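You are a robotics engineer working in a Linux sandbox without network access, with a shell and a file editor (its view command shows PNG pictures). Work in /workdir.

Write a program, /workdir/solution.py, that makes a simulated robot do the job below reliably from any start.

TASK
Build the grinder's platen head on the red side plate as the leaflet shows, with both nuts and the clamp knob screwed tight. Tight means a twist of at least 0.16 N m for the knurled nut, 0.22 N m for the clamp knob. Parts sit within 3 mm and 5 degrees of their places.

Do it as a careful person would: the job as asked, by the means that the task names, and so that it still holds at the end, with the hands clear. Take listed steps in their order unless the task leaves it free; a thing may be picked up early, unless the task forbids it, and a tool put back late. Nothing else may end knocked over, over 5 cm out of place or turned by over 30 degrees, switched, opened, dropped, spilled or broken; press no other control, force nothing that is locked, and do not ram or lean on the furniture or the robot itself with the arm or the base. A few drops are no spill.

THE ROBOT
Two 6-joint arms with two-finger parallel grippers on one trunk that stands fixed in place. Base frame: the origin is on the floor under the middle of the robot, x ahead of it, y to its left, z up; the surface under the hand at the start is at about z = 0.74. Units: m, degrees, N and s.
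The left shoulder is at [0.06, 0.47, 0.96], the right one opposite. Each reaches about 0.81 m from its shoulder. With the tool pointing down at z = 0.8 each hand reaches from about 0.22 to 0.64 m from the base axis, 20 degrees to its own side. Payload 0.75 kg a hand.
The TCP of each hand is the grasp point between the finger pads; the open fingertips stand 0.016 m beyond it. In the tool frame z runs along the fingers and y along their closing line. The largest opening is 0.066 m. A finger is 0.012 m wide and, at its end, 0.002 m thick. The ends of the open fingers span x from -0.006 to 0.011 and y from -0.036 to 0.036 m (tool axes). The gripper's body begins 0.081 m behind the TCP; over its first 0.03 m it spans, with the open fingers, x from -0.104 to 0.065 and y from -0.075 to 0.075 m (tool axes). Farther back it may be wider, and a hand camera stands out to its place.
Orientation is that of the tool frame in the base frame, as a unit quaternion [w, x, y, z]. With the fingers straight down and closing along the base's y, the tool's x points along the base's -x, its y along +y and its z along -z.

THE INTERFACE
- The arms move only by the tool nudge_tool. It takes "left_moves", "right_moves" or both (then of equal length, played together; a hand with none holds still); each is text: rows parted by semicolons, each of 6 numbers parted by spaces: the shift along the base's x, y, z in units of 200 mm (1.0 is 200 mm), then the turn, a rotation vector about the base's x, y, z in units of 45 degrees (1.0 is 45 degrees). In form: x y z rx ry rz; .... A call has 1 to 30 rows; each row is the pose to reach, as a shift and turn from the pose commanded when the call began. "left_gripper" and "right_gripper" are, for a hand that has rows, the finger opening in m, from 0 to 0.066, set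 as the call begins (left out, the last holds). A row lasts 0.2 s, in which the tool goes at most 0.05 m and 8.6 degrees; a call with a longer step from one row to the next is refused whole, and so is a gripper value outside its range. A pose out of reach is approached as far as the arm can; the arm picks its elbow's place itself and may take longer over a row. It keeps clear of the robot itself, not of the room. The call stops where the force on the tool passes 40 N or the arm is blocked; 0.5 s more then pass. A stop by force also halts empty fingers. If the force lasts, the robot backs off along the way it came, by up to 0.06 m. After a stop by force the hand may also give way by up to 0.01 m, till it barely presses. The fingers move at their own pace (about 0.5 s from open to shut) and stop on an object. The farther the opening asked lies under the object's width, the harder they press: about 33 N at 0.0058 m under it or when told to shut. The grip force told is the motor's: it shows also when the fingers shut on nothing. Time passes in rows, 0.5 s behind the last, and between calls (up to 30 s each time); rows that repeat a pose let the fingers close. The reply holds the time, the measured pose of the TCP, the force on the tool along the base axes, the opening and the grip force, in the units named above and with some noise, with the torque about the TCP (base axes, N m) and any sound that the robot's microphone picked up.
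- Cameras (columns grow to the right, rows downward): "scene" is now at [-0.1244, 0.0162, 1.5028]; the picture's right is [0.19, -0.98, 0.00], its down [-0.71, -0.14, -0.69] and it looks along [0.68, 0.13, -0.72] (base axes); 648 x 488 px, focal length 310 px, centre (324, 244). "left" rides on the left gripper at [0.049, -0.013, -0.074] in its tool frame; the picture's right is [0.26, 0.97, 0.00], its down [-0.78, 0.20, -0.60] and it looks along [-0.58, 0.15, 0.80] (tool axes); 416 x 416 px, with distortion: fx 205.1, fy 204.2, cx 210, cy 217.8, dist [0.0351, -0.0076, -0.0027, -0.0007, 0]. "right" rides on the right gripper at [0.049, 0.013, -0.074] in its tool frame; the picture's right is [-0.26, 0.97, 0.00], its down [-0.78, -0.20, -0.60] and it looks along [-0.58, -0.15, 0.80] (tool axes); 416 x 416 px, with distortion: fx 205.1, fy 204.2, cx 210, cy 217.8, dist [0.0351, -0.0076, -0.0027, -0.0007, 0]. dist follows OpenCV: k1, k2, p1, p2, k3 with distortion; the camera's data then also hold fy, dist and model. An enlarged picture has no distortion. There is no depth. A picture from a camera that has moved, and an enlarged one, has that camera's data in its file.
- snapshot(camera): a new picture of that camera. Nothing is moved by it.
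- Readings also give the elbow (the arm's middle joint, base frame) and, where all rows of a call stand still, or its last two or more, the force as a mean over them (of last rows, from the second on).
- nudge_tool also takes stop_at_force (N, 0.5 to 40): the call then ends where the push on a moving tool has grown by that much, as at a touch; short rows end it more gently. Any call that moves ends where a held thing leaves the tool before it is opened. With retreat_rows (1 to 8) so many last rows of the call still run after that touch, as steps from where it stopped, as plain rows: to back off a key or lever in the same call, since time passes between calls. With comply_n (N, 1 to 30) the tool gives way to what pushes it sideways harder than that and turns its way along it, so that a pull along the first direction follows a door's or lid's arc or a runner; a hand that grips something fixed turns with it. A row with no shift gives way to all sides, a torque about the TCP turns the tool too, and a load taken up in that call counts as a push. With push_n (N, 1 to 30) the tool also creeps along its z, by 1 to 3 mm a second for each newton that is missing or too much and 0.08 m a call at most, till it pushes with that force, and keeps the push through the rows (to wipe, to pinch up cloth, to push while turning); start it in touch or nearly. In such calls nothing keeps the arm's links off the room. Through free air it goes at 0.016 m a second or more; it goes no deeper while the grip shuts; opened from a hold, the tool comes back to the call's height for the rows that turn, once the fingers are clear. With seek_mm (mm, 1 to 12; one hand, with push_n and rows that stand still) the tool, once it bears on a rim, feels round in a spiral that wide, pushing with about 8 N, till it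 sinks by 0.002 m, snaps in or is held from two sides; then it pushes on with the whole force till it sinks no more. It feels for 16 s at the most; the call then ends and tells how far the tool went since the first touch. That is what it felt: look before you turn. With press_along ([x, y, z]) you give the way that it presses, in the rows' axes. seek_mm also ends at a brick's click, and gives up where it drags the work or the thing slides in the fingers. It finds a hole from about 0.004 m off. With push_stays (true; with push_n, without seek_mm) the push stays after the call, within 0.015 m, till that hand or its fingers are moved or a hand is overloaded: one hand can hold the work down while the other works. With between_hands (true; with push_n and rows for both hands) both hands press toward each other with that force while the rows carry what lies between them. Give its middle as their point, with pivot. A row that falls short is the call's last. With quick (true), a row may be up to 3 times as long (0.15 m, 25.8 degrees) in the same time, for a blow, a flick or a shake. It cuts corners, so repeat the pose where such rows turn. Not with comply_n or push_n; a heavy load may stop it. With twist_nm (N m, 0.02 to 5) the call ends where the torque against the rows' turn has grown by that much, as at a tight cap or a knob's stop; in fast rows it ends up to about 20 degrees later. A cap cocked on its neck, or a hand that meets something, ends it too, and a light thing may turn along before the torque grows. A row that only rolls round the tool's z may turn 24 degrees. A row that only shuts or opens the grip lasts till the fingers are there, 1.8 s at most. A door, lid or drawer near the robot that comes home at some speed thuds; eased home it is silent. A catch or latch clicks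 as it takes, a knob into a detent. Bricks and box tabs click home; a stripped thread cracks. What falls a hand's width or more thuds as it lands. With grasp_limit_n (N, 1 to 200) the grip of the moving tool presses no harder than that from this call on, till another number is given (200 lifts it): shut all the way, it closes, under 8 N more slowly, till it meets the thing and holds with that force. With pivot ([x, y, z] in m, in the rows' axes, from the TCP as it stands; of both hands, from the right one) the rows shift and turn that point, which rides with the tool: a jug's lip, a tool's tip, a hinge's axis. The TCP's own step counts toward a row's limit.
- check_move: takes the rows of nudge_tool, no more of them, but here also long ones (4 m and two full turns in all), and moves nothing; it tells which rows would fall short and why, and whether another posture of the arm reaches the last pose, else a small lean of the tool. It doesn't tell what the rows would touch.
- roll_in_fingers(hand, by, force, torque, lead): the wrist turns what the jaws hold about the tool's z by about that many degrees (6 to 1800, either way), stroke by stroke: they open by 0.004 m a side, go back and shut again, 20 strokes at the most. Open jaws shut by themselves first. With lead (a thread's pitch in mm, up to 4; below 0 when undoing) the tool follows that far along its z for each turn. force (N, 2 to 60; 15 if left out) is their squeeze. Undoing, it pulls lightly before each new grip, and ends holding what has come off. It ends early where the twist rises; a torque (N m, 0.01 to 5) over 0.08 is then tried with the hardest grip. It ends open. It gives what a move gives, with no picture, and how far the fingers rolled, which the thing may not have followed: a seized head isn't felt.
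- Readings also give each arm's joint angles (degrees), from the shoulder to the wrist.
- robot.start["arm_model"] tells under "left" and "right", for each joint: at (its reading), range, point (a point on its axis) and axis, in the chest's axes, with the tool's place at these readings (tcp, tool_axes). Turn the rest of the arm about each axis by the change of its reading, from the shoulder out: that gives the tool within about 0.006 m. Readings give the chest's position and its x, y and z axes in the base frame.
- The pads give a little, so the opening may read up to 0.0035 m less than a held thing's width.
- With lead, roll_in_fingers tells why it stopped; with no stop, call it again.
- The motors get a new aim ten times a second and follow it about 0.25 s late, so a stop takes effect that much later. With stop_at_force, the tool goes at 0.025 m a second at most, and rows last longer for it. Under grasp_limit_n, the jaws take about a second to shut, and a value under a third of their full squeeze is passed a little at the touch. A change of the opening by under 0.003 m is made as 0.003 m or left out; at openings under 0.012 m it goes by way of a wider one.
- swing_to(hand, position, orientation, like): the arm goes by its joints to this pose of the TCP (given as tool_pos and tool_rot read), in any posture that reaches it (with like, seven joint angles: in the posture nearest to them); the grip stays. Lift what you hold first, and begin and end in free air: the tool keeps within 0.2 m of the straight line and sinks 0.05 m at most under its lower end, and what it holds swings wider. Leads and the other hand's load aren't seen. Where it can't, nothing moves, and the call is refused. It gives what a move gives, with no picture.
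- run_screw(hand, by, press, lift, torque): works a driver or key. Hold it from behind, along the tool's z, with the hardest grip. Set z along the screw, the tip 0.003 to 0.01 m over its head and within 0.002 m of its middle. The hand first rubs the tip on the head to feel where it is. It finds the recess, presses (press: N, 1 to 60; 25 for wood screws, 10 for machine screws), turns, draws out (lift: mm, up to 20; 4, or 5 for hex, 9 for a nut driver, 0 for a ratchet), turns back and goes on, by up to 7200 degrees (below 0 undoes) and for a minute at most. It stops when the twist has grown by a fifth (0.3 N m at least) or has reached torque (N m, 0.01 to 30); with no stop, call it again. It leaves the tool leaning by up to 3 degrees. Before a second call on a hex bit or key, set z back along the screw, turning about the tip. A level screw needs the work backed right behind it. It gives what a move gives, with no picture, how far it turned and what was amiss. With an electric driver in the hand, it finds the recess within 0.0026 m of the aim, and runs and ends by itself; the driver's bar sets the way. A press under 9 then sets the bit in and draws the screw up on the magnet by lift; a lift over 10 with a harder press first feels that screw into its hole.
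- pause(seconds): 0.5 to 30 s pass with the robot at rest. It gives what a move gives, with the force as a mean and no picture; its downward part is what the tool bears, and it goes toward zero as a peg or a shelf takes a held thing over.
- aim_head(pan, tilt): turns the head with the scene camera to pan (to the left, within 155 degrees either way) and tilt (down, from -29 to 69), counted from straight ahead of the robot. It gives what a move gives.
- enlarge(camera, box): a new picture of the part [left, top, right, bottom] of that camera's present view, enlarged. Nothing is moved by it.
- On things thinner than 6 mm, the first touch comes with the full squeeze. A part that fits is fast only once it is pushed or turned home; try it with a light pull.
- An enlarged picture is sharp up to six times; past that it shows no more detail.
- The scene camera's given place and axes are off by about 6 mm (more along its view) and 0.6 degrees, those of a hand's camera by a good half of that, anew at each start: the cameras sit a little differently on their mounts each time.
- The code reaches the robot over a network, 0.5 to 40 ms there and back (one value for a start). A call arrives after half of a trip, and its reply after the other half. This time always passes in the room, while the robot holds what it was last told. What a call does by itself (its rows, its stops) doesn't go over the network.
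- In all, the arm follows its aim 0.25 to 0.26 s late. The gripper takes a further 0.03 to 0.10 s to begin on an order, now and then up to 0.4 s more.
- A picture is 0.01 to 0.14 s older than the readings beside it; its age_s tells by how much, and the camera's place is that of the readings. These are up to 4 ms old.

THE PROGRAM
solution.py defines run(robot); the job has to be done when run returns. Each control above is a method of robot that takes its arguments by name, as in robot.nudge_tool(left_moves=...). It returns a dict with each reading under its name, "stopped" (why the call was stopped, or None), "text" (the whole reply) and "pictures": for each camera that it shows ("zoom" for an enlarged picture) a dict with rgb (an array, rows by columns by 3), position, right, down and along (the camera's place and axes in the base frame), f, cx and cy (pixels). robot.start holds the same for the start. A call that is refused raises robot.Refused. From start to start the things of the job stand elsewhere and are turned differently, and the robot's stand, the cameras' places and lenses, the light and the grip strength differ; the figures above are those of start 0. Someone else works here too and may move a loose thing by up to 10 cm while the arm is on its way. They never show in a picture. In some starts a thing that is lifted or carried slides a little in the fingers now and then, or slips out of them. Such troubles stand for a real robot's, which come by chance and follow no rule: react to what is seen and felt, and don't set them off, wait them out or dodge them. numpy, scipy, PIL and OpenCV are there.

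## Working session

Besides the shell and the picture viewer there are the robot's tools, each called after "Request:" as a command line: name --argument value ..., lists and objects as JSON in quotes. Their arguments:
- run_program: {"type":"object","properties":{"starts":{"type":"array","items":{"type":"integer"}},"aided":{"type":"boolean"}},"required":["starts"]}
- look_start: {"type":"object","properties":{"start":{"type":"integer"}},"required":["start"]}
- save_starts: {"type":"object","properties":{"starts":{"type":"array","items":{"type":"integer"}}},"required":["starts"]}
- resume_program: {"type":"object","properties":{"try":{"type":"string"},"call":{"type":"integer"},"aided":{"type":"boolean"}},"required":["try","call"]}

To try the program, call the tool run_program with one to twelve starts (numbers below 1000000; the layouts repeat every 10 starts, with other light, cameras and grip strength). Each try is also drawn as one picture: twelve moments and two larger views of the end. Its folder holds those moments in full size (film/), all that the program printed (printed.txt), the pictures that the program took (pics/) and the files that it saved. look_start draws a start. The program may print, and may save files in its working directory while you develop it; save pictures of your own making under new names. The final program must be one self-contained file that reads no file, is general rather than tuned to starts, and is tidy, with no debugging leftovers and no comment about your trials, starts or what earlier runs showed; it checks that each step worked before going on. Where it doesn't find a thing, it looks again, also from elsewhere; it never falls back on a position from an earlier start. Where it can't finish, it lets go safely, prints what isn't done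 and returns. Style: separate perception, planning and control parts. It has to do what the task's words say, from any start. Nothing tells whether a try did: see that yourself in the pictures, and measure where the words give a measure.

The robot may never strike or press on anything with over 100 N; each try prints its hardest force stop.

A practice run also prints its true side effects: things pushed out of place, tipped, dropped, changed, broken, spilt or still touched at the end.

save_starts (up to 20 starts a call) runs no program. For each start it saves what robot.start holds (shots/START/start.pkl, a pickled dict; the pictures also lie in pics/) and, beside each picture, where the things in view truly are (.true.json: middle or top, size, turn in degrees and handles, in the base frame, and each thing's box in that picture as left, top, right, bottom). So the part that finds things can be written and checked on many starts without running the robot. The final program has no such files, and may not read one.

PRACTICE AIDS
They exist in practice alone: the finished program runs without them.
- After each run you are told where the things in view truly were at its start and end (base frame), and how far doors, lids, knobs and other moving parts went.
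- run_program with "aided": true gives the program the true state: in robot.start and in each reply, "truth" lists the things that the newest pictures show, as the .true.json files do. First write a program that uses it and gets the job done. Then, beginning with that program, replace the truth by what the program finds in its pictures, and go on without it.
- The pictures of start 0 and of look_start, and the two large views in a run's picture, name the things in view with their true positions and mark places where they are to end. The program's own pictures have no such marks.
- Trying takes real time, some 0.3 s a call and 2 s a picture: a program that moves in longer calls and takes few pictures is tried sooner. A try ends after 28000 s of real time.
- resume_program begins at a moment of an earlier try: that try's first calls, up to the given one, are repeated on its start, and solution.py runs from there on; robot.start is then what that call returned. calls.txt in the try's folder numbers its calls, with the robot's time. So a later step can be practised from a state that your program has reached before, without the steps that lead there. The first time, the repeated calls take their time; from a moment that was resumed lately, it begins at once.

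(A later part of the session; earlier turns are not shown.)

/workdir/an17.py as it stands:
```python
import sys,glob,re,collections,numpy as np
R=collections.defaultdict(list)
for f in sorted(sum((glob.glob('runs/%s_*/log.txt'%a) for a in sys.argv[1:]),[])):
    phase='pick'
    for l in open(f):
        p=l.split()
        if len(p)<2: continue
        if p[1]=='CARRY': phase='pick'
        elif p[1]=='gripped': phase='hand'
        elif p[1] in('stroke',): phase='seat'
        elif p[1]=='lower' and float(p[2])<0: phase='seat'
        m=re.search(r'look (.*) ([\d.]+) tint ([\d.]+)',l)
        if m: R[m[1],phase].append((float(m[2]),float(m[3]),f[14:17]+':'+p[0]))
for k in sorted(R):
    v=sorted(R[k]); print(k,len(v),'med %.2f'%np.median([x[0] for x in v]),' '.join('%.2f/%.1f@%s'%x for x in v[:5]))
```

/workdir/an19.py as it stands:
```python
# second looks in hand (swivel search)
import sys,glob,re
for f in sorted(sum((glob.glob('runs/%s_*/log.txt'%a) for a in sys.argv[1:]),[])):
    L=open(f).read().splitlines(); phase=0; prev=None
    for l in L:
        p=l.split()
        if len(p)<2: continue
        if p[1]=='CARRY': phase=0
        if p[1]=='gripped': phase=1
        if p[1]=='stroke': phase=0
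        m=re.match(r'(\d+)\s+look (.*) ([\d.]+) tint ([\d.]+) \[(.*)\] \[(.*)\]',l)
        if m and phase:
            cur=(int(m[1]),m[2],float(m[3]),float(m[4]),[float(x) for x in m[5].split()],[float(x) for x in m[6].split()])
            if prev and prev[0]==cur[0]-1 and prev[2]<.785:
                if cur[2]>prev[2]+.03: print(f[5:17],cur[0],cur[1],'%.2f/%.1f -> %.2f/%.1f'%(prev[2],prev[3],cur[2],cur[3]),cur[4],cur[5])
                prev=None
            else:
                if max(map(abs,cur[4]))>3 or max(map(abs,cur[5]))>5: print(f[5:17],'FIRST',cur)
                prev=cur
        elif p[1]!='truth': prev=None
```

Request:
run_program --starts '[530,531,532,533,534,535,536,537,538,539,540,541]'

```text
start 530: the program ran to its end; ended at 2339 s after 1306 calls; force stops 0; side effects: none; picture: runs/034_start530/film.png
truly, at the start (base frame, m): short spacer middle [0.409, 0.233, 0.763], turned -96.0 degrees; sealed bearing middle [0.422, 0.357, 0.762], turned -96.0 degrees; distance sleeve middle [0.452, -0.095, 0.775], turned -93.0 degrees; rubber tyred wheel middle [0.382, -0.292, 0.764], turned -77.0 degrees; sealed bearing middle [0.484, 0.35, 0.762], turned -96.0 degrees; thrust washer middle [0.546, 0.344, 0.759], turned -96.0 degrees; short spacer middle [0.471, 0.227, 0.763], turned -96.0 degrees; sealed bearing middle [0.416, 0.295, 0.762], turned -96.0 degrees; distance sleeve middle [0.449, -0.157, 0.775], turned -93.0 degrees; blue idler wheel middle [0.639, -0.301, 0.764], turned -71.0 degrees; sealed bearing middle [0.478, 0.289, 0.762], turned -96.0 degrees; thrust washer middle [0.539, 0.282, 0.759], turned -96.0 degrees; flat platen middle [0.652, -0.174, 0.772], turned -96.0 degrees; knurled nut middle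 [0.391, -0.092, 0.764], turned -93.0 degrees; knurled nut middle [0.387, -0.154, 0.764], turned -93.0 degrees; clamp knob middle [0.533, 0.221, 0.795], turned -96.0 degrees
truly, at the end (base frame, m): short spacer middle [0.49, -0.09, 0.802], turned 176.0 degrees; sealed bearing middle [0.49, 0.09, 0.813], turned -117.0 degrees; distance sleeve middle [0.49, -0.09, 0.836], turned -62.0 degrees; rubber tyred wheel middle [0.49, 0.09, 0.836], turned 21.0 degrees; sealed bearing middle [0.49, 0.09, 0.859], turned -117.0 degrees; short spacer middle [0.49, 0.09, 0.802], turned -109.0 degrees; sealed bearing middle [0.49, -0.09, 0.813], turned 167.0 degrees; distance sleeve middle [0.49, 0.09, 0.836], turned 31.0 degrees; blue idler wheel middle [0.49, -0.09, 0.836], turned -93.0 degrees; sealed bearing middle [0.49, -0.09, 0.859], turned 150.0 degrees; thrust washer middle [0.49, -0.09, 0.867], turned -133.0 degrees; flat platen middle [0.494, 0.0, 0.828], turned -90.0 degrees; knurled nut middle [0.49, 0.09, 0.877], turned -25.0 degrees; knurled nut middle [0.49, -0.09, 0.877], turned -41.0 degrees; clamp knob middle [0.504, 0.0, 0.842], turned -106.0 degrees; bearing board middle [0.476, 0.289, 0.755], turned -96.0 degrees
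The platen head is built.

start 531: the program ran to its end; ended at 2190 s after 1216 calls; force stops 0; side effects: none; picture: runs/034_start531/film.png
truly, at the start (base frame, m): short spacer middle [0.37, 0.104, 0.763], turned -67.0 degrees; sealed bearing middle [0.32, 0.218, 0.762], turned -67.0 degrees; distance sleeve middle [0.518, -0.157, 0.775], turned -110.0 degrees; rubber tyred wheel middle [0.498, -0.313, 0.764], turned -117.0 degrees; sealed bearing middle [0.377, 0.243, 0.762], turned -67.0 degrees; thrust washer middle [0.434, 0.267, 0.759], turned -67.0 degrees; short spacer middle [0.427, 0.129, 0.763], turned -67.0 degrees; sealed bearing middle [0.345, 0.161, 0.762], turned -67.0 degrees; distance sleeve middle [0.497, -0.216, 0.775], turned -110.0 degrees; blue idler wheel middle [0.606, -0.333, 0.764], turned -127.0 degrees; sealed bearing middle [0.402, 0.186, 0.762], turned -67.0 degrees; thrust washer middle [0.459, 0.211, 0.759], turned -67.0 degrees; flat platen middle [0.657, -0.168, 0.772], turned -86.0 degrees; knurled nut middle [0.46, -0.136, 0.764], turned -110.0 degrees; knurled nut middle [0.439, -0.195, 0.764], turned -110.0 degrees; clamp knob middle [0.483, 0.154, 0.795], turned -67.0 degrees
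truly, at the end (base frame, m): short spacer middle [0.49, 0.09, 0.802], turned -61.0 degrees; sealed bearing middle [0.49, -0.09, 0.859], turned -145.0 degrees; rubber tyred wheel middle [0.49, 0.09, 0.836], turned -11.0 degrees; sealed bearing middle [0.49, -0.09, 0.813], turned -153.0 degrees; thrust washer middle [0.49, 0.09, 0.867], turned -81.0 degrees; short spacer middle [0.49, -0.09, 0.802], turned -66.0 degrees; sealed bearing middle [0.49, 0.09, 0.813], turned -61.0 degrees; blue idler wheel middle [0.491, -0.09, 0.836], turned -145.0 degrees; sealed bearing middle [0.49, 0.09, 0.859], turned -72.0 degrees; thrust washer middle [0.49, -0.09, 0.867], turned -101.0 degrees; flat platen middle [0.493, 0.0, 0.828], turned -90.0 degrees; knurled nut middle [0.49, -0.09, 0.877], turned -58.0 degrees; knurled nut middle [0.49, 0.09, 0.877], turned 47.0 degrees; clamp knob middle [0.504, 0.0, 0.842], turned -88.0 degrees
The platen head is built.

start 532: the program ran to its end; ended at 2155 s after 1190 calls; force stops 0; side effects: none; picture: runs/034_start532/film.png
truly, at the start (base frame, m): short spacer middle [0.483, 0.184, 0.763], turned -98.0 degrees; sealed bearing middle [0.499, 0.306, 0.762], turned -98.0 degrees; distance sleeve middle [0.438, -0.114, 0.775], turned -58.0 degrees; rubber tyred wheel middle [0.499, -0.318, 0.764], turned -96.0 degrees; sealed bearing middle [0.561, 0.298, 0.762], turned -98.0 degrees; thrust washer middle [0.622, 0.29, 0.759], turned -98.0 degrees; short spacer middle [0.544, 0.175, 0.763], turned -98.0 degrees; sealed bearing middle [0.491, 0.245, 0.762], turned -98.0 degrees; distance sleeve middle [0.471, -0.167, 0.775], turned -58.0 degrees; blue idler wheel middle [0.611, -0.374, 0.764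], turned -60.0 degrees; sealed bearing middle [0.553, 0.237, 0.762], turned -98.0 degrees; thrust washer middle [0.614, 0.228, 0.759], turned -98.0 degrees; flat platen middle [0.616, -0.199, 0.772], turned -87.0 degrees; knurled nut middle [0.385, -0.147, 0.764], turned -58.0 degrees; knurled nut middle [0.418, -0.2, 0.764], turned -58.0 degrees; clamp knob middle [0.606, 0.167, 0.795], turned -98.0 degrees
truly, at the end (base frame, m): short spacer middle [0.49, 0.09, 0.802], turned -109.0 degrees; sealed bearing middle [0.49, 0.09, 0.813], turned -119.0 degrees; distance sleeve middle [0.49, 0.09, 0.836], turned -70.0 degrees; rubber tyred wheel middle [0.49, 0.091, 0.836], turned -7.0 degrees; sealed bearing middle [0.49, -0.09, 0.859], turned -143.0 degrees; thrust washer middle [0.49, -0.09, 0.867], turned -151.0 degrees; short spacer middle [0.49, -0.09, 0.802], turned 76.0 degrees; sealed bearing middle [0.49, -0.09, 0.813], turned -172.0 degrees; blue idler wheel middle [0.491, -0.09, 0.836], turned -76.0 degrees; sealed bearing middle [0.49, 0.09, 0.859], turned -90.0 degrees; thrust washer middle [0.49, 0.09, 0.867], turned -79.0 degrees; flat platen middle [0.494, 0.001, 0.828], turned -90.0 degrees; knurled nut middle [0.49, 0.09, 0.877], turned 19.0 degrees; knurled nut middle [0.49, -0.09, 0.877], turned -5.0 degrees; clamp knob middle [0.504, 0.0, 0.842], turned -113.0 degrees
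The platen head is built.

start 533: the program ran to its end; ended at 2035 s after 1118 calls; force stops 0; side effects: none; picture: runs/034_start533/film.png
truly, at the start (base frame, m): short spacer middle [0.437, 0.353, 0.763], turned -126.0 degrees; sealed bearing middle [0.51, 0.454, 0.762], turned -126.0 degrees; distance sleeve middle [0.532, -0.072, 0.775], turned -118.0 degrees; rubber tyred wheel middle [0.414, -0.253, 0.764], turned -57.0 degrees; sealed bearing middle [0.56, 0.418, 0.762], turned -126.0 degrees; thrust washer middle [0.61, 0.381, 0.759], turned -126.0 degrees; short spacer middle [0.487, 0.317, 0.763], turned -126.0 degrees; sealed bearing middle [0.474, 0.404, 0.762], turned -126.0 degrees; distance sleeve middle [0.504, -0.127, 0.775], turned -118.0 degrees; blue idler wheel middle [0.658, -0.241, 0.764], turned -77.0 degrees; sealed bearing middle [0.524, 0.367, 0.762], turned -126.0 degrees; thrust washer middle [0.574, 0.331, 0.759], turned -126.0 degrees; flat platen middle [0.628, -0.129, 0.772], turned -97.0 degrees; knurled nut middle [0.478, -0.043, 0.764], turned -118.0 degrees; knurled nut middle [0.449, -0.098, 0.764], turned -118.0 degrees; clamp knob middle [0.538, 0.281, 0.795], turned -126.0 degrees
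truly, at the end (base frame, m): short spacer middle [0.49, 0.01, 0.802], turned 177.0 degrees; sealed bearing middle [0.49, 0.19, 0.859], turned -163.0 degrees; rubber tyred wheel middle [0.49, 0.19, 0.836], turned 15.0 degrees; sealed bearing middle [0.49, 0.01, 0.859], turned -149.0 degrees; thrust washer middle [0.49, 0.01, 0.867], turned -162.0 degrees; blue idler wheel middle [0.491, 0.01, 0.836], turned -27.0 degrees; thrust washer middle [0.49, 0.19, 0.867], turned 140.0 degrees; flat platen middle [0.493, 0.099, 0.828], turned -89.0 degrees; knurled nut middle [0.49, 0.01, 0.877], turned -96.0 degrees; knurled nut middle [0.49, 0.19, 0.877], turned -59.0 degrees; clamp knob middle [0.504, 0.1, 0.842], turned -128.0 degrees; bearing board middle [0.523, 0.368, 0.755], turned -126.0 degrees
The platen head is built.

start 534: the program ran to its end; ended at 2102 s after 1198 calls; force stops 0; side effects: none; picture: runs/034_start534/film.png
truly, at the start (base frame, m): short spacer middle [0.374, 0.353, 0.763], turned -119.0 degrees; sealed bearing middle [0.434, 0.462, 0.762], turned -119.0 degrees; distance sleeve middle [0.476, -0.078, 0.775], turned -107.0 degrees; rubber tyred wheel middle [0.613, -0.274, 0.764], turned -116.0 degrees; sealed bearing middle [0.488, 0.432, 0.762], turned -119.0 degrees; thrust washer middle [0.542, 0.402, 0.759], turned -119.0 degrees; short spacer middle [0.428, 0.323, 0.763], turned -119.0 degrees; sealed bearing middle [0.404, 0.408, 0.762], turned -119.0 degrees; distance sleeve middle [0.458, -0.137, 0.775], turned -107.0 degrees; blue idler wheel middle [0.575, -0.178, 0.764], turned -100.0 degrees; sealed bearing middle [0.458, 0.378, 0.762], turned -119.0 degrees; thrust washer middle [0.512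, 0.348, 0.759], turned -119.0 degrees; flat platen middle [0.679, -0.15, 0.772], turned -111.0 degrees; knurled nut middle [0.417, -0.059, 0.764], turned -107.0 degrees; knurled nut middle [0.399, -0.118, 0.764], turned -107.0 degrees; clamp knob middle [0.482, 0.293, 0.795], turned -119.0 degrees
truly, at the end (base frame, m): short spacer middle [0.49, 0.19, 0.802], turned -133.0 degrees; sealed bearing middle [0.49, 0.19, 0.859], turned -152.0 degrees; distance sleeve middle [0.49, 0.19, 0.836], turned -102.0 degrees; rubber tyred wheel middle [0.49, 0.19, 0.836], turned -90.0 degrees; thrust washer middle [0.49, 0.01, 0.867], turned -137.0 degrees; short spacer middle [0.49, 0.01, 0.802], turned -120.0 degrees; sealed bearing middle [0.49, 0.19, 0.813], turned -142.0 degrees; distance sleeve middle [0.49, 0.01, 0.836], turned -90.0 degrees; blue idler wheel middle [0.491, 0.01, 0.836], turned -63.0 degrees; sealed bearing middle [0.49, 0.01, 0.859], turned -130.0 degrees; thrust washer middle [0.49, 0.19, 0.867], turned -172.0 degrees; flat platen middle [0.493, 0.1, 0.828], turned -90.0 degrees; knurled nut middle [0.49, 0.19, 0.877], turned -41.0 degrees; knurled nut middle [0.49, 0.01, 0.877], turned -55.0 degrees; clamp knob middle [0.504, 0.1, 0.842], turned -119.0 degrees; bearing board middle [0.458, 0.377, 0.755], turned -119.0 degrees
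The platen head is built.

start 535: the program ran to its end; ended at 2436 s after 1328 calls; force stops 0; side effects: none; picture: runs/034_start535/film.png
truly, at the start (base frame, m): short spacer middle [0.473, 0.218, 0.763], turned -73.0 degrees; sealed bearing middle [0.437, 0.336, 0.762], turned -73.0 degrees; distance sleeve middle [0.576, -0.195, 0.775], turned -120.0 degrees; rubber tyred wheel middle [0.342, -0.33, 0.764], turned -124.0 degrees; sealed bearing middle [0.496, 0.354, 0.762], turned -73.0 degrees; thrust washer middle [0.556, 0.373, 0.759], turned -73.0 degrees; short spacer middle [0.533, 0.236, 0.763], turned -73.0 degrees; sealed bearing middle [0.455, 0.277, 0.762], turned -73.0 degrees; distance sleeve middle [0.545, -0.249, 0.775], turned -120.0 degrees; blue idler wheel middle [0.562, -0.344, 0.764], turned -59.0 degrees; sealed bearing middle [0.515, 0.295, 0.762], turned -73.0 degrees; thrust washer middle [0.574, 0.313, 0.759], turned -73.0 degrees; flat platen middle [0.706, -0.241, 0.772], turned -79.0 degrees; knurled nut middle [0.522, -0.164, 0.764], turned -120.0 degrees; knurled nut middle [0.491, -0.217, 0.764], turned -120.0 degrees; clamp knob middle [0.592, 0.254, 0.795], turned -73.0 degrees
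truly, at the end (base frame, m): short spacer middle [0.49, 0.09, 0.802], turned -85.0 degrees; rubber tyred wheel middle [0.491, 0.089, 0.836], turned -1.0 degrees; sealed bearing middle [0.49, -0.09, 0.859], turned -155.0 degrees; thrust washer middle [0.49, 0.09, 0.867], turned -116.0 degrees; short spacer middle [0.49, -0.09, 0.802], turned 70.0 degrees; sealed bearing middle [0.49, -0.09, 0.813], turned -151.0 degrees; blue idler wheel middle [0.491, -0.09, 0.836], turned -65.0 degrees; sealed bearing middle [0.49, 0.09, 0.859], turned -90.0 degrees; thrust washer middle [0.49, -0.09, 0.867], turned -72.0 degrees; flat platen middle [0.494, 0.0, 0.828], turned -90.0 degrees; knurled nut middle [0.49, -0.09, 0.877], turned -86.0 degrees; knurled nut middle [0.49, 0.09, 0.877], turned -2.0 degrees; clamp knob middle [0.504, 0.0, 0.842], turned -91.0 degrees
The platen head is built.

start 536: the program ran to its end; ended at 2140 s after 1199 calls; force stops 0; side effects: none; picture: runs/034_start536/film.png
truly, at the start (base frame, m): short spacer middle [0.459, 0.346, 0.763], turned -117.0 degrees; sealed bearing middle [0.516, 0.456, 0.762], turned -117.0 degrees; distance sleeve middle [0.47, -0.067, 0.775], turned -105.0 degrees; rubber tyred wheel middle [0.518, -0.302, 0.764], turned -92.0 degrees; sealed bearing middle [0.571, 0.427, 0.762], turned -117.0 degrees; thrust washer middle [0.626, 0.399, 0.759], turned -117.0 degrees; short spacer middle [0.514, 0.317, 0.763], turned -117.0 degrees; sealed bearing middle [0.487, 0.401, 0.762], turned -117.0 degrees; distance sleeve middle [0.454, -0.127, 0.775], turned -105.0 degrees; blue idler wheel middle [0.626, -0.263, 0.764], turned -109.0 degrees; sealed bearing middle [0.542, 0.372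, 0.762], turned -117.0 degrees; thrust washer middle [0.597, 0.344, 0.759], turned -117.0 degrees; flat platen middle [0.613, -0.08, 0.772], turned -87.0 degrees; knurled nut middle [0.41, -0.051, 0.764], turned -105.0 degrees; knurled nut middle [0.394, -0.111, 0.764], turned -105.0 degrees; clamp knob middle [0.569, 0.289, 0.795], turned -117.0 degrees
truly, at the end (base frame, m): short spacer middle [0.49, 0.01, 0.802], turned -178.0 degrees; sealed bearing middle [0.49, 0.19, 0.859], turned -151.0 degrees; distance sleeve middle [0.49, 0.19, 0.836], turned -138.0 degrees; rubber tyred wheel middle [0.49, 0.19, 0.836], turned -36.0 degrees; sealed bearing middle [0.49, 0.01, 0.859], turned -177.0 degrees; thrust washer middle [0.49, 0.19, 0.867], turned -92.0 degrees; short spacer middle [0.49, 0.19, 0.802], turned -132.0 degrees; sealed bearing middle [0.49, 0.19, 0.813], turned -140.0 degrees; distance sleeve middle [0.49, 0.01, 0.836], turned -105.0 degrees; blue idler wheel middle [0.49, 0.01, 0.836], turned -59.0 degrees; sealed bearing middle [0.49, 0.01, 0.813], turned -154.0 degrees; thrust washer middle [0.49, 0.01, 0.867], turned -123.0 degrees; flat platen middle [0.493, 0.1, 0.828], turned -90.0 degrees; knurled nut middle [0.49, 0.01, 0.877], turned -114.0 degrees; knurled nut middle [0.49, 0.19, 0.877], turned -8.0 degrees; clamp knob middle [0.504, 0.1, 0.842], turned -89.0 degrees
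The platen head is built.

start 537: the program ran to its end; ended at 2018 s after 1129 calls; force stops 0; side effects: none; picture: runs/034_start537/film.png
truly, at the start (base frame, m): short spacer middle [0.399, 0.28, 0.763], turned -74.0 degrees; sealed bearing middle [0.365, 0.399, 0.762], turned -74.0 degrees; distance sleeve middle [0.494, -0.029, 0.775], turned -71.0 degrees; rubber tyred wheel middle [0.476, -0.215, 0.764], turned -102.0 degrees; sealed bearing middle [0.424, 0.417, 0.762], turned -74.0 degrees; thrust washer middle [0.484, 0.434, 0.759], turned -74.0 degrees; short spacer middle [0.459, 0.298, 0.763], turned -74.0 degrees; sealed bearing middle [0.382, 0.34, 0.762], turned -74.0 degrees; distance sleeve middle [0.515, -0.088, 0.775], turned -71.0 degrees; blue idler wheel middle [0.567, -0.211, 0.764], turned -101.0 degrees; sealed bearing middle [0.442, 0.357, 0.762], turned -74.0 degrees; thrust washer middle [0.501, 0.375, 0.759], turned -74.0 degrees; flat platen middle [0.637, -0.076, 0.772], turned -103.0 degrees; knurled nut middle [0.436, -0.05, 0.764], turned -71.0 degrees; knurled nut middle [0.456, -0.108, 0.764], turned -71.0 degrees; clamp knob middle [0.518, 0.315, 0.795], turned -74.0 degrees
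truly, at the end (base frame, m): short spacer middle [0.49, 0.19, 0.802], turned -87.0 degrees; sealed bearing middle [0.49, 0.01, 0.859], turned -73.0 degrees; distance sleeve middle [0.49, 0.01, 0.836], turned -120.0 degrees; rubber tyred wheel middle [0.49, 0.19, 0.836], turned -45.0 degrees; sealed bearing middle [0.49, 0.19, 0.813], turned -96.0 degrees; thrust washer middle [0.49, 0.19, 0.867], turned -97.0 degrees; short spacer middle [0.49, 0.01, 0.802], turned -122.0 degrees; sealed bearing middle [0.49, 0.19, 0.859], turned -84.0 degrees; distance sleeve middle [0.49, 0.19, 0.836], turned -3.0 degrees; blue idler wheel middle [0.49, 0.01, 0.836], turned -58.0 degrees; sealed bearing middle [0.49, 0.01, 0.813], turned -132.0 degrees; thrust washer middle [0.49, 0.01, 0.867], turned -91.0 degrees; flat platen middle [0.494, 0.099, 0.828], turned -90.0 degrees; knurled nut middle [0.49, 0.19, 0.877], turned -13.0 degrees; knurled nut middle [0.49, 0.01, 0.877], turned -4.0 degrees; clamp knob middle [0.504, 0.1, 0.842], turned -73.0 degrees
The platen head is built.

start 538: the program ran to its end; ended at 2003 s after 1145 calls; force stops 0; side effects: none; picture: runs/034_start538/film.png
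truly, at the start (base frame, m): short spacer middle [0.467, 0.255, 0.763], turned -81.0 degrees; sealed bearing middle [0.447, 0.377, 0.762], turned -81.0 degrees; distance sleeve middle [0.469, -0.053, 0.775], turned -79.0 degrees; rubber tyred wheel middle [0.491, -0.253, 0.764], turned -79.0 degrees; sealed bearing middle [0.508, 0.387, 0.762], turned -81.0 degrees; thrust washer middle [0.569, 0.397, 0.759], turned -81.0 degrees; short spacer middle [0.528, 0.264, 0.763], turned -81.0 degrees; sealed bearing middle [0.457, 0.316, 0.762], turned -81.0 degrees; distance sleeve middle [0.481, -0.113, 0.775], turned -79.0 degrees; blue idler wheel middle [0.638, -0.213, 0.764], turned -89.0 degrees; sealed bearing middle [0.518, 0.326, 0.762], turned -81.0 degrees; thrust washer middle [0.579, 0.335, 0.759], turned -81.0 degrees; flat platen middle [0.628, -0.078, 0.772], turned -99.0 degrees; knurled nut middle [0.408, -0.064, 0.764], turned -79.0 degrees; knurled nut middle [0.42, -0.125, 0.764], turned -79.0 degrees; clamp knob middle [0.589, 0.274, 0.795], turned -81.0 degrees
truly, at the end (base frame, m): short spacer middle [0.49, 0.19, 0.802], turned -82.0 degrees; sealed bearing middle [0.49, 0.19, 0.859], turned -102.0 degrees; distance sleeve middle [0.49, 0.19, 0.836], turned -91.0 degrees; rubber tyred wheel middle [0.49, 0.19, 0.836], turned -20.0 degrees; sealed bearing middle [0.49, 0.01, 0.859], turned -161.0 degrees; thrust washer middle [0.49, 0.19, 0.867], turned -53.0 degrees; short spacer middle [0.49, 0.01, 0.802], turned -90.0 degrees; sealed bearing middle [0.49, 0.19, 0.813], turned -93.0 degrees; distance sleeve middle [0.49, 0.01, 0.836], turned -72.0 degrees; blue idler wheel middle [0.49, 0.01, 0.836], turned -41.0 degrees; sealed bearing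 middle [0.49, 0.01, 0.813], turned -88.0 degrees; thrust washer middle [0.49, 0.01, 0.867], turned -92.0 degrees; flat platen middle [0.493, 0.099, 0.828], turned -89.0 degrees; knurled nut middle [0.49, 0.19, 0.877], turned -4.0 degrees; knurled nut middle [0.49, 0.01, 0.877], turned -23.0 degrees; clamp knob middle [0.504, 0.1, 0.842], turned -101.0 degrees
The platen head is built.

start 539: the program ran to its end; ended at 2079 s after 1187 calls; force stops 0; side effects: none; picture: runs/034_start539/film.png
truly, at the start (base frame, m): short spacer middle [0.483, 0.274, 0.763], turned -88.0 degrees; sealed bearing middle [0.478, 0.398, 0.762], turned -88.0 degrees; distance sleeve middle [0.49, -0.103, 0.775], turned -120.0 degrees; rubber tyred wheel middle [0.489, -0.298, 0.764], turned -96.0 degrees; sealed bearing middle [0.54, 0.4, 0.762], turned -88.0 degrees; thrust washer middle [0.602, 0.403, 0.759], turned -88.0 degrees; short spacer middle [0.545, 0.276, 0.763], turned -88.0 degrees; sealed bearing middle [0.481, 0.336, 0.762], turned -88.0 degrees; distance sleeve middle [0.459, -0.156, 0.775], turned -120.0 degrees; blue idler wheel middle [0.656, -0.266, 0.764], turned -92.0 degrees; sealed bearing middle [0.542, 0.338, 0.762], turned -88.0 degrees; thrust washer middle [0.604, 0.341, 0.759], turned -88.0 degrees; flat platen middle [0.643, -0.093, 0.772], turned -113.0 degrees; knurled nut middle [0.437, -0.071, 0.764], turned -120.0 degrees; knurled nut middle [0.405, -0.125, 0.764], turned -120.0 degrees; clamp knob middle [0.607, 0.279, 0.795], turned -88.0 degrees
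truly, at the end (base frame, m): short spacer middle [0.49, 0.19, 0.802], turned -91.0 degrees; rubber tyred wheel middle [0.49, 0.19, 0.836], turned -28.0 degrees; thrust washer middle [0.49, 0.01, 0.867], turned -136.0 degrees; short spacer middle [0.49, 0.01, 0.802], turned -116.0 degrees; sealed bearing middle [0.49, 0.19, 0.859], turned -30.0 degrees; blue idler wheel middle [0.49, 0.01, 0.836], turned -44.0 degrees; sealed bearing middle [0.49, 0.01, 0.859], turned -123.0 degrees; thrust washer middle [0.49, 0.19, 0.867], turned -60.0 degrees; flat platen middle [0.493, 0.099, 0.828], turned -90.0 degrees; knurled nut middle [0.49, 0.19, 0.877], turned -64.0 degrees; knurled nut middle [0.49, 0.01, 0.877], turned -69.0 degrees; clamp knob middle [0.504, 0.1, 0.842], turned -46.0 degrees
The platen head is built.

start 540: the program ran to its end; ended at 2270 s after 1253 calls; force stops 0; side effects: none; picture: runs/034_start540/film.png
truly, at the start (base frame, m): short spacer middle [0.409, 0.233, 0.763], turned -96.0 degrees; sealed bearing middle [0.422, 0.357, 0.762], turned -96.0 degrees; distance sleeve middle [0.452, -0.095, 0.775], turned -93.0 degrees; rubber tyred wheel middle [0.382, -0.292, 0.764], turned -77.0 degrees; sealed bearing middle [0.484, 0.35, 0.762], turned -96.0 degrees; thrust washer middle [0.546, 0.344, 0.759], turned -96.0 degrees; short spacer middle [0.471, 0.227, 0.763], turned -96.0 degrees; sealed bearing middle [0.416, 0.295, 0.762], turned -96.0 degrees; distance sleeve middle [0.449, -0.157, 0.775], turned -93.0 degrees; blue idler wheel middle [0.639, -0.301, 0.764], turned -71.0 degrees; sealed bearing middle [0.478, 0.289, 0.762], turned -96.0 degrees; thrust washer middle [0.539, 0.282, 0.759],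 turned -96.0 degrees; flat platen middle [0.652, -0.174, 0.772], turned -96.0 degrees; knurled nut middle [0.391, -0.092, 0.764], turned -93.0 degrees; knurled nut middle [0.387, -0.154, 0.764], turned -93.0 degrees; clamp knob middle [0.533, 0.22, 0.795], turned -96.0 degrees
truly, at the end (base frame, m): short spacer middle [0.49, -0.09, 0.802], turned 175.0 degrees; sealed bearing middle [0.49, 0.09, 0.813], turned -119.0 degrees; distance sleeve middle [0.49, -0.09, 0.836], turned -54.0 degrees; rubber tyred wheel middle [0.49, 0.09, 0.836], turned -1.0 degrees; sealed bearing middle [0.49, 0.09, 0.859], turned -121.0 degrees; short spacer middle [0.49, 0.09, 0.802], turned -109.0 degrees; sealed bearing middle [0.49, -0.09, 0.813], turned -177.0 degrees; distance sleeve middle [0.49, 0.09, 0.836], turned 23.0 degrees; blue idler wheel middle [0.49, -0.089, 0.836], turned -91.0 degrees; sealed bearing middle [0.49, -0.09, 0.859], turned 176.0 degrees; thrust washer middle [0.49, -0.09, 0.867], turned -133.0 degrees; flat platen middle [0.493, 0.001, 0.828], turned -91.0 degrees; knurled nut middle [0.49, 0.09, 0.877], turned -27.0 degrees; knurled nut middle [0.49, -0.09, 0.877], turned -43.0 degrees; clamp knob middle [0.504, 0.0, 0.842], turned -127.0 degrees; bearing board middle [0.477, 0.289, 0.755], turned -96.0 degrees
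The platen head is built.

start 541: the program ran to its end; ended at 2170 s after 1208 calls; force stops 0; side effects: none; picture: runs/034_start541/film.png
truly, at the start (base frame, m): short spacer middle [0.37, 0.104, 0.763], turned -67.0 degrees; sealed bearing middle [0.32, 0.218, 0.762], turned -67.0 degrees; distance sleeve middle [0.518, -0.158, 0.775], turned -110.0 degrees; rubber tyred wheel middle [0.498, -0.313, 0.764], turned -117.0 degrees; sealed bearing middle [0.377, 0.243, 0.762], turned -67.0 degrees; thrust washer middle [0.434, 0.267, 0.759], turned -67.0 degrees; short spacer middle [0.427, 0.129, 0.763], turned -67.0 degrees; sealed bearing middle [0.345, 0.161, 0.762], turned -67.0 degrees; distance sleeve middle [0.497, -0.216, 0.775], turned -110.0 degrees; blue idler wheel middle [0.606, -0.333, 0.764], turned -127.0 degrees; sealed bearing middle [0.402, 0.186, 0.762], turned -67.0 degrees; thrust washer middle [0.459, 0.21, 0.759], turned -67.0 degrees; flat platen middle [0.657, -0.168, 0.772], turned -86.0 degrees; knurled nut middle [0.46, -0.136, 0.764], turned -110.0 degrees; knurled nut middle [0.439, -0.195, 0.764], turned -110.0 degrees; clamp knob middle [0.484, 0.154, 0.795], turned -67.0 degrees
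truly, at the end (base frame, m): short spacer middle [0.49, 0.09, 0.802], turned -59.0 degrees; sealed bearing middle [0.49, -0.09, 0.859], turned -117.0 degrees; rubber tyred wheel middle [0.49, 0.089, 0.836], turned -27.0 degrees; sealed bearing middle [0.49, 0.09, 0.859], turned -80.0 degrees; thrust washer middle [0.49, 0.09, 0.867], turned -79.0 degrees; short spacer middle [0.49, -0.09, 0.802], turned -68.0 degrees; sealed bearing middle [0.49, -0.09, 0.813], turned -76.0 degrees; blue idler wheel middle [0.49, -0.091, 0.836], turned -147.0 degrees; sealed bearing middle [0.49, 0.09, 0.813], turned -70.0 degrees; thrust washer middle [0.49, -0.09, 0.867], turned -61.0 degrees; flat platen middle [0.493, 0.0, 0.828], turned -90.0 degrees; knurled nut middle [0.49, -0.09, 0.877], turned -57.0 degrees; knurled nut middle [0.49, 0.09, 0.877], turned 49.0 degrees; clamp knob middle [0.504, 0.0, 0.842], turned -54.0 degrees
The platen head is built.
```

```bash
cd /workdir && grep -n "TROUBLE\|STOPPED\|RETRY" runs/034_*/log.txt | cut -c1-160; cat an18.py; python3 an18.py 034 2>&1 | tail -40
```

```text
runs/034_start534/log.txt:398:927 TROUBLE the platen is not where it was
runs/034_start535/log.txt:189:338 STOPPED stopped in row 7 (right hand): the held thing left the tool; the commanded pose is now the measured one
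runs/034_start535/log.txt:190:339 TROUBLE the black wheel is not held properly
runs/034_start535/log.txt:323:578 STOPPED stopped in row 23 (left hand): the held thing left the tool; the commanded pose is now the measured one
runs/034_start535/log.txt:325:579 TROUBLE the washer is not held properly
runs/034_start536/log.txt:290:492 STOPPED stopped in row 5 (left hand): the held thing left the tool; the commanded pose is now the measured one
runs/034_start536/log.txt:291:493 TROUBLE the nut is not held properly
runs/034_start536/log.txt:385:920 TROUBLE the platen is not where it was
runs/034_start539/log.txt:233:394 TROUBLE the bearing is not seated
# twists at the end of each screwing
import sys,glob,re,numpy as np
for f in sorted(sum((glob.glob('runs/%s_*/log.txt'%a) for a in sys.argv[1:]),[])):
    out=[]; cur=None
    for l in open(f):
        p=l.split()
        if len(p)<2: continue
        if p[1]=='CARRY': cur=dict(name=p[2][:3],tilt=re.search(r'tilt ([\d.]+)',l)[1][:-3],free=[],firm=[]); out.append(cur)
        m=re.match(r'\d+\s+stroke \d+ [\d.]+ [\d.]+ \[(.*?)\] (\d+) (\d+)',l)
        if m:
            T=[float(x) for x in m[1].split(',')]
            (cur['firm'] if int(m[2]) else cur['free']).append(T[-1])
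    print(f[14:17],' | '.join('%s t%-2s %.2f: %s'%(c['name'],c['tilt'],np.median(c['free']),' '.join('%2d'%round(100*t) for t in c['firm'])) for c in out if c['firm']))
530 nut t22 0.08: 33 34 45 41 39 | nut t15 0.09: 31 36 14 34 34 | cla t36 0.09: 30 62 61 68 61 58
531 nut t15 0.10: 26 14 40 38 41 38 | nut t22 0.09: 31 35 36 37 35 | cla t36 0.09: 29 24 59 57 51 58
532 nut t36 0.10: 21 41 38 53 41 42 | nut t15 0.09: 23 57 51 57 57 55 | cla t36 0.09: 33 59 48 60 65
533 nut t36 0.13: 23 38 50 51 49 50 | nut t36 0.08: 23 36 35 44 23 41 | cla t22 0.10: 47 42 56 62 60
534 nut t22 0.11: 25 34 22 11 12 17 12 | nut t36 0.10: 28 27 13 13 14 | cla t15 0.12: 25 57 59 51 48 51
535 nut t15 0.08: 20 34 31 27 37 19 | nut t15 0.08: 29 38 36 36 35 | cla t36 0.08: 29 56 81 87 67 79
536 nut t29 0.12: 31 37 41 37 44 | nut t36 0.09: 20 34 37 38 37 37 | cla t15 0.11: 26 68 66 57 46 48
537 nut t22 0.10: 30 18 37 17 34 | nut t36 0.08: 22 34 34 43 30 35 | cla t15 0.08: 28 63 66 64 59 62
538 nut t22 0.10: 25 35 28 25 25 25 22 26 | nut t36 0.10: 21 34  9 35 13 11 | cla t22 0.10: 38 61 66 68 62
539 nut t29 0.11: 33 36 31 27 29 | nut t36 0.09: 22 35 39 35 43 35 | cla t15 0.09: 32 49 57 56 49
540 nut t22 0.10: 19 37 40 37 38 33 | nut t15 0.09: 28 38 10 12  6 | cla t36 0.10: 24 37 33 56 55 52
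541 nut t15 0.08: 30 45 47 51 50 | nut t22 0.07: 25 41 38 38 39 | cla t36 0.11: 27 46 76 60 71 82
```

View /workdir/runs/034_start530/film.png

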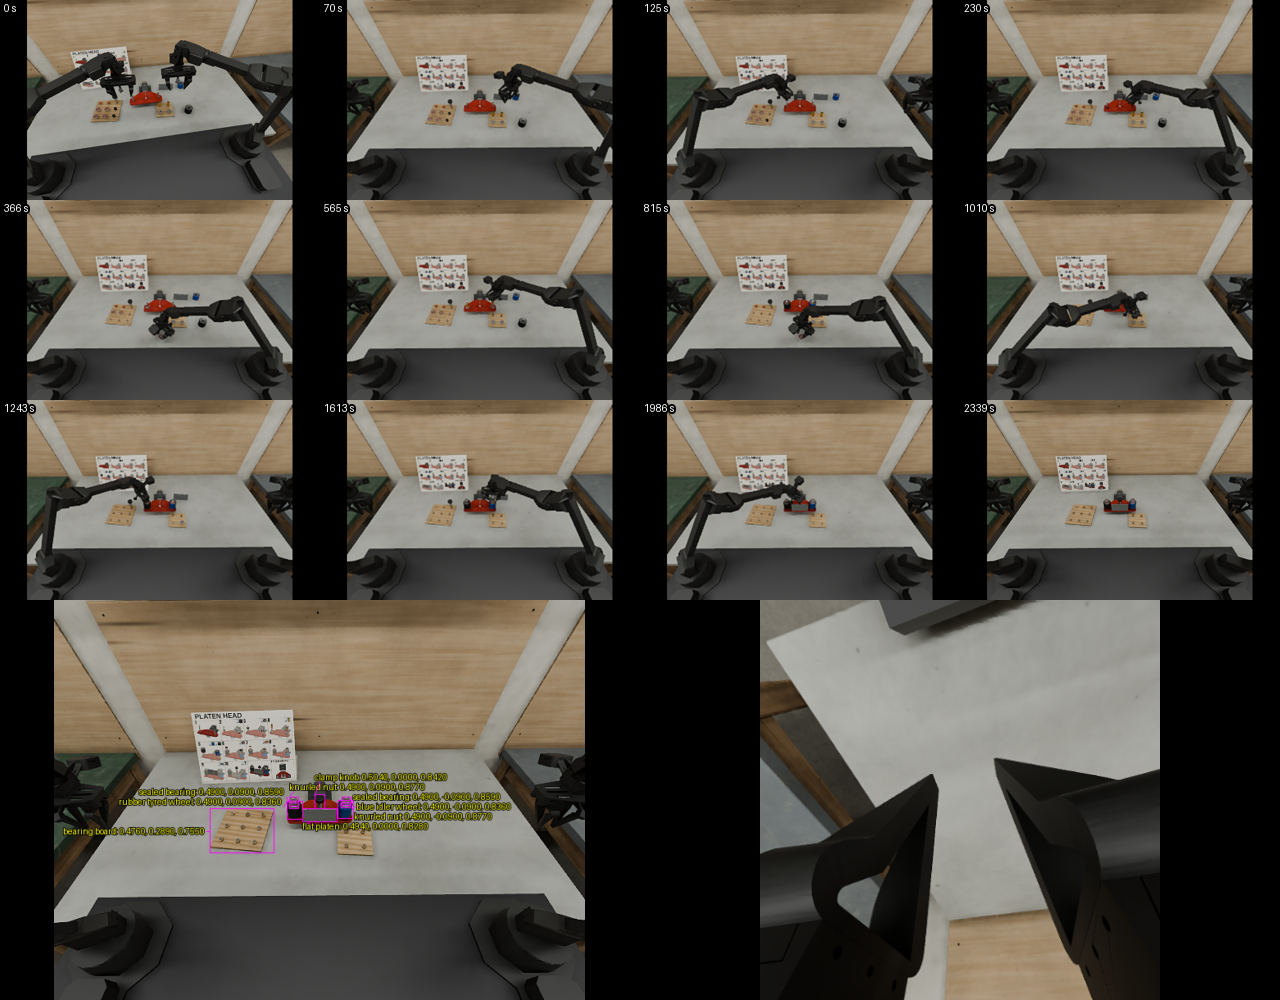

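```bash
cd /workdir && for s in 534 538 540; do echo == $s; grep "stroke\|CARRY nut" runs/034_start$s/log.txt | grep -v "CARRY [^n]" | awk '{ if ($2=="CARRY" || ($(NF-2)+0>0 || $(NF-3)+0>0)) print }' | cut -c1-140 | grep -v "\] 0 0 " | head -24; done; python3 an17.py 034 | tail -30; python3 an19.py 034 | tail
```

```text
== 534
502 CARRY nut left cost 8.44 tilt 22.00 22.00 from [425.0 -68.7 757.0] 0.00 to [500.2 179.8 869.5] 0.00 36.03 stroke 140.00
659   stroke 14 0.03 52.50 [0.1, 0.13, 0.25] 1 0 28.50 []
665   stroke 15 0.00 26.00 [0.25, 0.22, 0.34] 2 1 28.50 []
670   stroke 16 0.00 26.00 [0.34, 0.25, 0.22] 3 1 28.50 []
675   stroke 17 0.00 26.00 [0.22, 0.29, 0.11] 4 2 28.90 []
680   stroke 18 0.00 26.00 [0.11, 0.29, 0.12] 5 3 28.90 []
685   stroke 19 0.00 26.00 [0.12, 0.27, 0.17] 6 4 28.90 []
691   stroke 20 0.00 26.00 [0.17, 0.29, 0.12] 7 5 28.90 []
695 CARRY nut left cost 20.22 tilt 36.00 36.00 from [ 405.9 -127.6  757.1] 0.00 to [498.4  -0.2 869.5] 0.00 -7.58 stroke 80.00
900   stroke 25 0.07 64.00 [0.08, 0.13, 0.28] 1 1 29.10 []
905   stroke 26 0.00 26.00 [0.28, 0.23, 0.27] 2 2 28.30 []
910   stroke 27 0.00 26.00 [0.27, 0.31, 0.13] 3 3 28.90 []
915   stroke 28 0.00 26.00 [0.13, 0.32, 0.13] 4 4 28.90 []
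920   stroke 29 0.00 26.00 [0.13, 0.29, 0.14] 5 5 28.90 []
1166   stroke 20 0.00 66.67 [0.1, 0.09, 0.25] 1 0 32.10 []
1171   stroke 21 0.00 26.00 [0.25, 0.32, 0.57] 2 1 32.30 []
1176   stroke 22 0.00 26.00 [0.57, 0.32, 0.59] 3 2 32.30 []
1182   stroke 23 0.00 26.00 [0.59, 0.38, 0.51] 4 3 32.10 []
1187   stroke 24 0.00 26.00 [0.51, 0.38, 0.48] 5 4 32.10 []
1193   stroke 25 0.00 26.00 [0.48, 0.36, 0.51] 6 5 32.10 []
== 538
461 CARRY nut left cost 8.31 tilt 22.00 22.00 from [413.8 -60.7 757.0] 0.00 to [496.1 193.2 869.5] 0.00 37.51 stroke 140.00
613   stroke 14 0.03 52.50 [0.14, 0.13, 0.25] 1 0 29.00 []
619   stroke 15 0.00 26.00 [0.25, 0.25, 0.35] 2 1 28.30 []
624   stroke 16 0.00 26.00 [0.35, 0.24, 0.28] 3 2 28.30 []
629   stroke 17 0.00 26.00 [0.28, 0.26, 0.25] 4 3 28.30 []
634   stroke 18 0.00 26.00 [0.25, 0.27, 0.25] 5 4 28.30 []
639   stroke 19 0.00 26.00 [0.25, 0.26, 0.25] 6 4 28.30 []
645   stroke 20 0.00 26.00 [0.25, 0.26, 0.22] 7 4 28.30 []
650   stroke 21 0.00 26.00 [0.22, 0.27, 0.26] 8 5 28.30 []
654 CARRY nut left cost 21.80 tilt 36.00 36.00 from [ 425.4 -121.6  757.0] 0.00 to [495.9  13.2 869.5] 0.00 -6.44 stroke 80.00
852   stroke 25 0.13 48.00 [0.13, 0.12, 0.21] 1 0 28.30 []
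857   stroke 26 0.03 26.00 [0.21, 0.19, 0.34] 2 1 28.30 []
862   stroke 27 0.00 26.00 [0.34, 0.31, 0.09] 3 2 28.80 []
866   stroke 28 0.00 13.00 [0.31, 0.09, 0.35] 4 3 29.00 []
871   stroke 29 0.00 26.00 [0.35, 0.27, 0.13] 5 4 28.80 []
877   stroke 30 0.00 26.00 [0.13, 0.3, 0.11] 6 5 28.60 []
1123   stroke 20 0.00 66.67 [0.11, 0.16, 0.38] 1 1 32.80 []
1127   stroke 21 0.00 13.00 [0.16, 0.38, 0.61] 2 2 32.30 []
1131   stroke 22 0.00 13.00 [0.38, 0.61, 0.66] 3 3 32.50 []
1136   stroke 23 0.00 13.00 [0.61, 0.66, 0.68] 4 4 32.50 []
1140   stroke 24 0.00 13.00 [0.66, 0.68, 0.62] 5 5 32.50 []
== 540
568 CARRY nut left cost 10.74 tilt 22.00 22.00 from [ 383.1 -101.2  757.0] 0.00 to [484.2  79.6 869.5] 0.00 6.81 stroke 100.00
736   stroke 20 0.11 33.33 [0.05, 0.07, 0.19] 1 0 28.60 []
740   stroke 21 0.06 13.00 [0.07, 0.19, 0.37] 2 1 28.60 []
745   stroke 22 0.00 26.00 [0.37, 0.3, 0.4] 3 2 28.60 []
751   stroke 23 0.00 26.00 [0.4, 0.16, 0.37] 4 3 28.80 []
756   stroke 24 0.00 26.00 [0.37, 0.15, 0.38] 5 4 28.80 []
762   stroke 25 0.00 26.00 [0.38, 0.15, 0.33] 6 5 28.80 []
766 CARRY nut right cost 8.25 tilt 15.00 15.00 from [ 379.1 -163.2  757.0] 0.00 to [ 482.5 -100.4  869.5] 0.00 90.62 stroke 100.00
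941   stroke 20 0.04 50.00 [0.09, 0.14, 0.28] 1 1 28.60 []
946   stroke 21 0.00 26.00 [0.28, 0.14, 0.38] 2 2 28.30 []
951   stroke 22 0.00 26.00 [0.38, 0.29, 0.1] 3 3 28.60 []
956   stroke 23 0.00 26.00 [0.1, 0.28, 0.12] 4 4 28.60 []
961   stroke 24 0.00 26.00 [0.12, 0.32, 0.06] 5 5 28.60 []
1224   stroke 35 0.00 15.00 [0.09, 0.06, 0.24] 1 0 32.20 []
1229   stroke 36 0.00 26.00 [0.24, 0.36, 0.37] 2 1 32.20 []
1234   stroke 37 0.00 26.00 [0.37, 0.43, 0.33] 3 2 32.50 []
1239   stroke 38 0.00 13.00 [0.43, 0.33, 0.56] 4 3 32.80 []
1243   stroke 39 0.00 13.00 [0.33, 0.56, 0.55] 5 4 32.80 []
1248   stroke 40 0.00 13.00 [0.56, 0.55, 0.52] 6 5 32.80 []
('bearing', 'hand') 169 med 0.98 0.79/1.0@532:159 0.80/1.0@532:192 0.83/1.0@532:437 0.85/1.0@540:412 0.86/1.0@530:189
('bearing', 'pick') 120 med 0.95 0.78/1.0@530:178 0.83/1.0@531:156 0.85/1.0@530:452 0.86/1.0@531:401 0.86/1.0@532:389
('bearing', 'seat') 50 med 0.99 0.95/1.0@535:478 0.95/1.0@539:432 0.96/1.0@534:402 0.96/1.0@539:392 0.96/1.0@540:229
('black wheel', 'hand') 49 med 0.92 0.89/1.0@530:341 0.89/1.0@531:318 0.89/1.0@538:290 0.90/1.0@530:339 0.90/1.0@530:359
('black wheel', 'pick') 50 med 1.00 1.00/1.0@530:332 1.00/1.0@530:334 1.00/1.0@530:348 1.00/1.0@530:353 1.00/1.0@531:290
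('black wheel', 'seat') 24 med 0.94 0.87/1.0@530:375 0.88/1.0@531:332 0.88/1.0@541:359 0.89/1.0@535:403 0.90/1.0@532:345
('blue wheel', 'hand') 24 med 0.94 0.91/1.0@535:423 0.92/1.0@532:361 0.92/1.0@541:373 0.92/1.0@541:377 0.93/1.0@531:348
('blue wheel', 'pick') 24 med 0.98 0.96/1.0@532:352 0.97/1.0@530:382 0.97/1.0@531:339 0.97/1.0@533:330 0.97/1.0@534:330
('blue wheel', 'seat') 24 med 0.96 0.91/1.0@533:354 0.91/1.0@535:437 0.91/1.0@538:344 0.91/1.0@541:390 0.92/1.0@530:417
('clamp knob', 'hand') 24 med 0.94 0.79/1.0@541:976 0.86/1.0@536:1002 0.87/1.0@537:946 0.88/1.0@536:1006 0.88/1.0@537:950
('clamp knob', 'pick') 24 med 0.93 0.81/1.0@541:970 0.85/1.0@531:979 0.86/1.0@541:972 0.87/1.0@532:962 0.88/1.0@531:983
('clamp knob', 'seat') 76 med 0.98 0.87/1.0@536:1198 0.91/1.0@534:1197 0.92/1.0@536:1124 0.92/1.0@538:1144 0.93/1.0@534:1161
('nut', 'hand') 55 med 0.96 0.68/0.8@540:585 0.70/0.8@532:738 0.73/0.8@535:634 0.75/0.8@535:636 0.80/0.9@541:761
('nut', 'pick') 56 med 0.95 0.70/0.8@531:754 0.71/0.8@541:756 0.74/0.8@539:527 0.77/0.8@537:493 0.77/0.8@537:663
('nut', 'seat') 131 med 0.97 0.71/0.8@532:726 0.75/0.8@531:717 0.75/0.8@535:739 0.76/0.8@540:733 0.76/0.8@540:759
('platen', 'hand') 50 med 0.91 0.64/0.9@538:899 0.70/1.0@538:898 0.74/0.8@535:1067 0.74/1.0@533:890 0.76/1.0@533:891
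('platen', 'pick') 38 med 0.86 0.18/1.0@534:927 0.43/1.0@536:920 0.72/1.0@530:981 0.72/1.0@533:878 0.73/1.0@535:1062
('platen', 'seat') 12 med 0.95 0.76/1.0@540:998 0.88/1.0@532:959 0.88/1.0@538:951 0.93/1.0@541:967 0.94/1.0@537:935
('sleeve', 'hand') 96 med 0.87 0.64/1.0@540:241 0.64/1.0@540:244 0.66/1.0@540:245 0.67/1.0@540:242 0.68/1.0@531:222
('sleeve', 'pick') 62 med 0.92 0.86/1.0@530:298 0.87/1.0@532:272 0.87/1.0@540:294 0.88/1.0@530:300 0.88/1.0@531:263
('sleeve', 'seat') 24 med 0.98 0.73/0.8@533:241 0.79/0.8@537:244 0.90/1.0@538:220 0.92/1.0@537:285 0.93/1.0@532:303
('spacer', 'hand') 80 med 1.00 0.90/1.0@532:126 0.91/1.0@536:59 0.92/1.0@530:114 0.92/1.0@536:63 0.92/1.0@536:70
('spacer', 'pick') 56 med 1.00 0.97/1.0@530:83 0.97/1.0@536:50 0.97/1.0@538:52 0.97/1.0@540:83 0.97/1.0@540:85
('spacer', 'seat') 24 med 1.00 0.92/1.0@532:88 0.93/1.0@534:81 0.94/1.0@535:145 0.94/1.0@535:85 0.94/1.0@540:81
('washer', 'hand') 77 med 1.00 0.90/1.0@534:464 0.94/1.0@537:453 0.94/1.0@540:531 0.97/1.0@531:516 0.97/1.0@534:454
('washer', 'pick') 54 med 0.98 0.76/0.8@540:540 0.79/0.9@530:556 0.90/1.0@540:521 0.91/1.0@533:427 0.91/1.0@540:523
('washer', 'seat') 24 med 1.00 0.97/1.0@530:531 0.97/1.0@535:623 0.97/1.0@536:479 0.97/1.0@541:501 0.98/1.0@532:502
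034_start531 FIRST (222, 'sleeve', 0.68, 1.0, [0.4, 0.2, -3.1], [-1.0, 1.4, 0.0])
034_start533 FIRST (914, 'platen', 1.0, 1.0, [-0.2, 0.4, -3.7], [0.3, -0.3, 0.1])
034_start535 FIRST (248, 'sleeve', 0.72, 1.0, [1.2, 0.9, -3.5], [-1.3, 0.7, -0.0])
034_start535 FIRST (251, 'sleeve', 0.78, 1.0, [-0.8, -0.1, 3.1], [1.1, -1.1, -0.0])
034_start538 FIRST (898, 'platen', 0.7, 1.0, [-0.2, -0.9, -5.7], [-1.0, 0.1, 0.2])
034_start540 FIRST (528, 'washer', 1.0, 1.0, [-1.0, 1.6, 3.2], [0.7, 1.4, 0.0])
034_start541 FIRST (316, 'black wheel', 0.96, 1.0, [-0.6, -0.7, -6.0], [-1.2, 3.4, 0.0])
```

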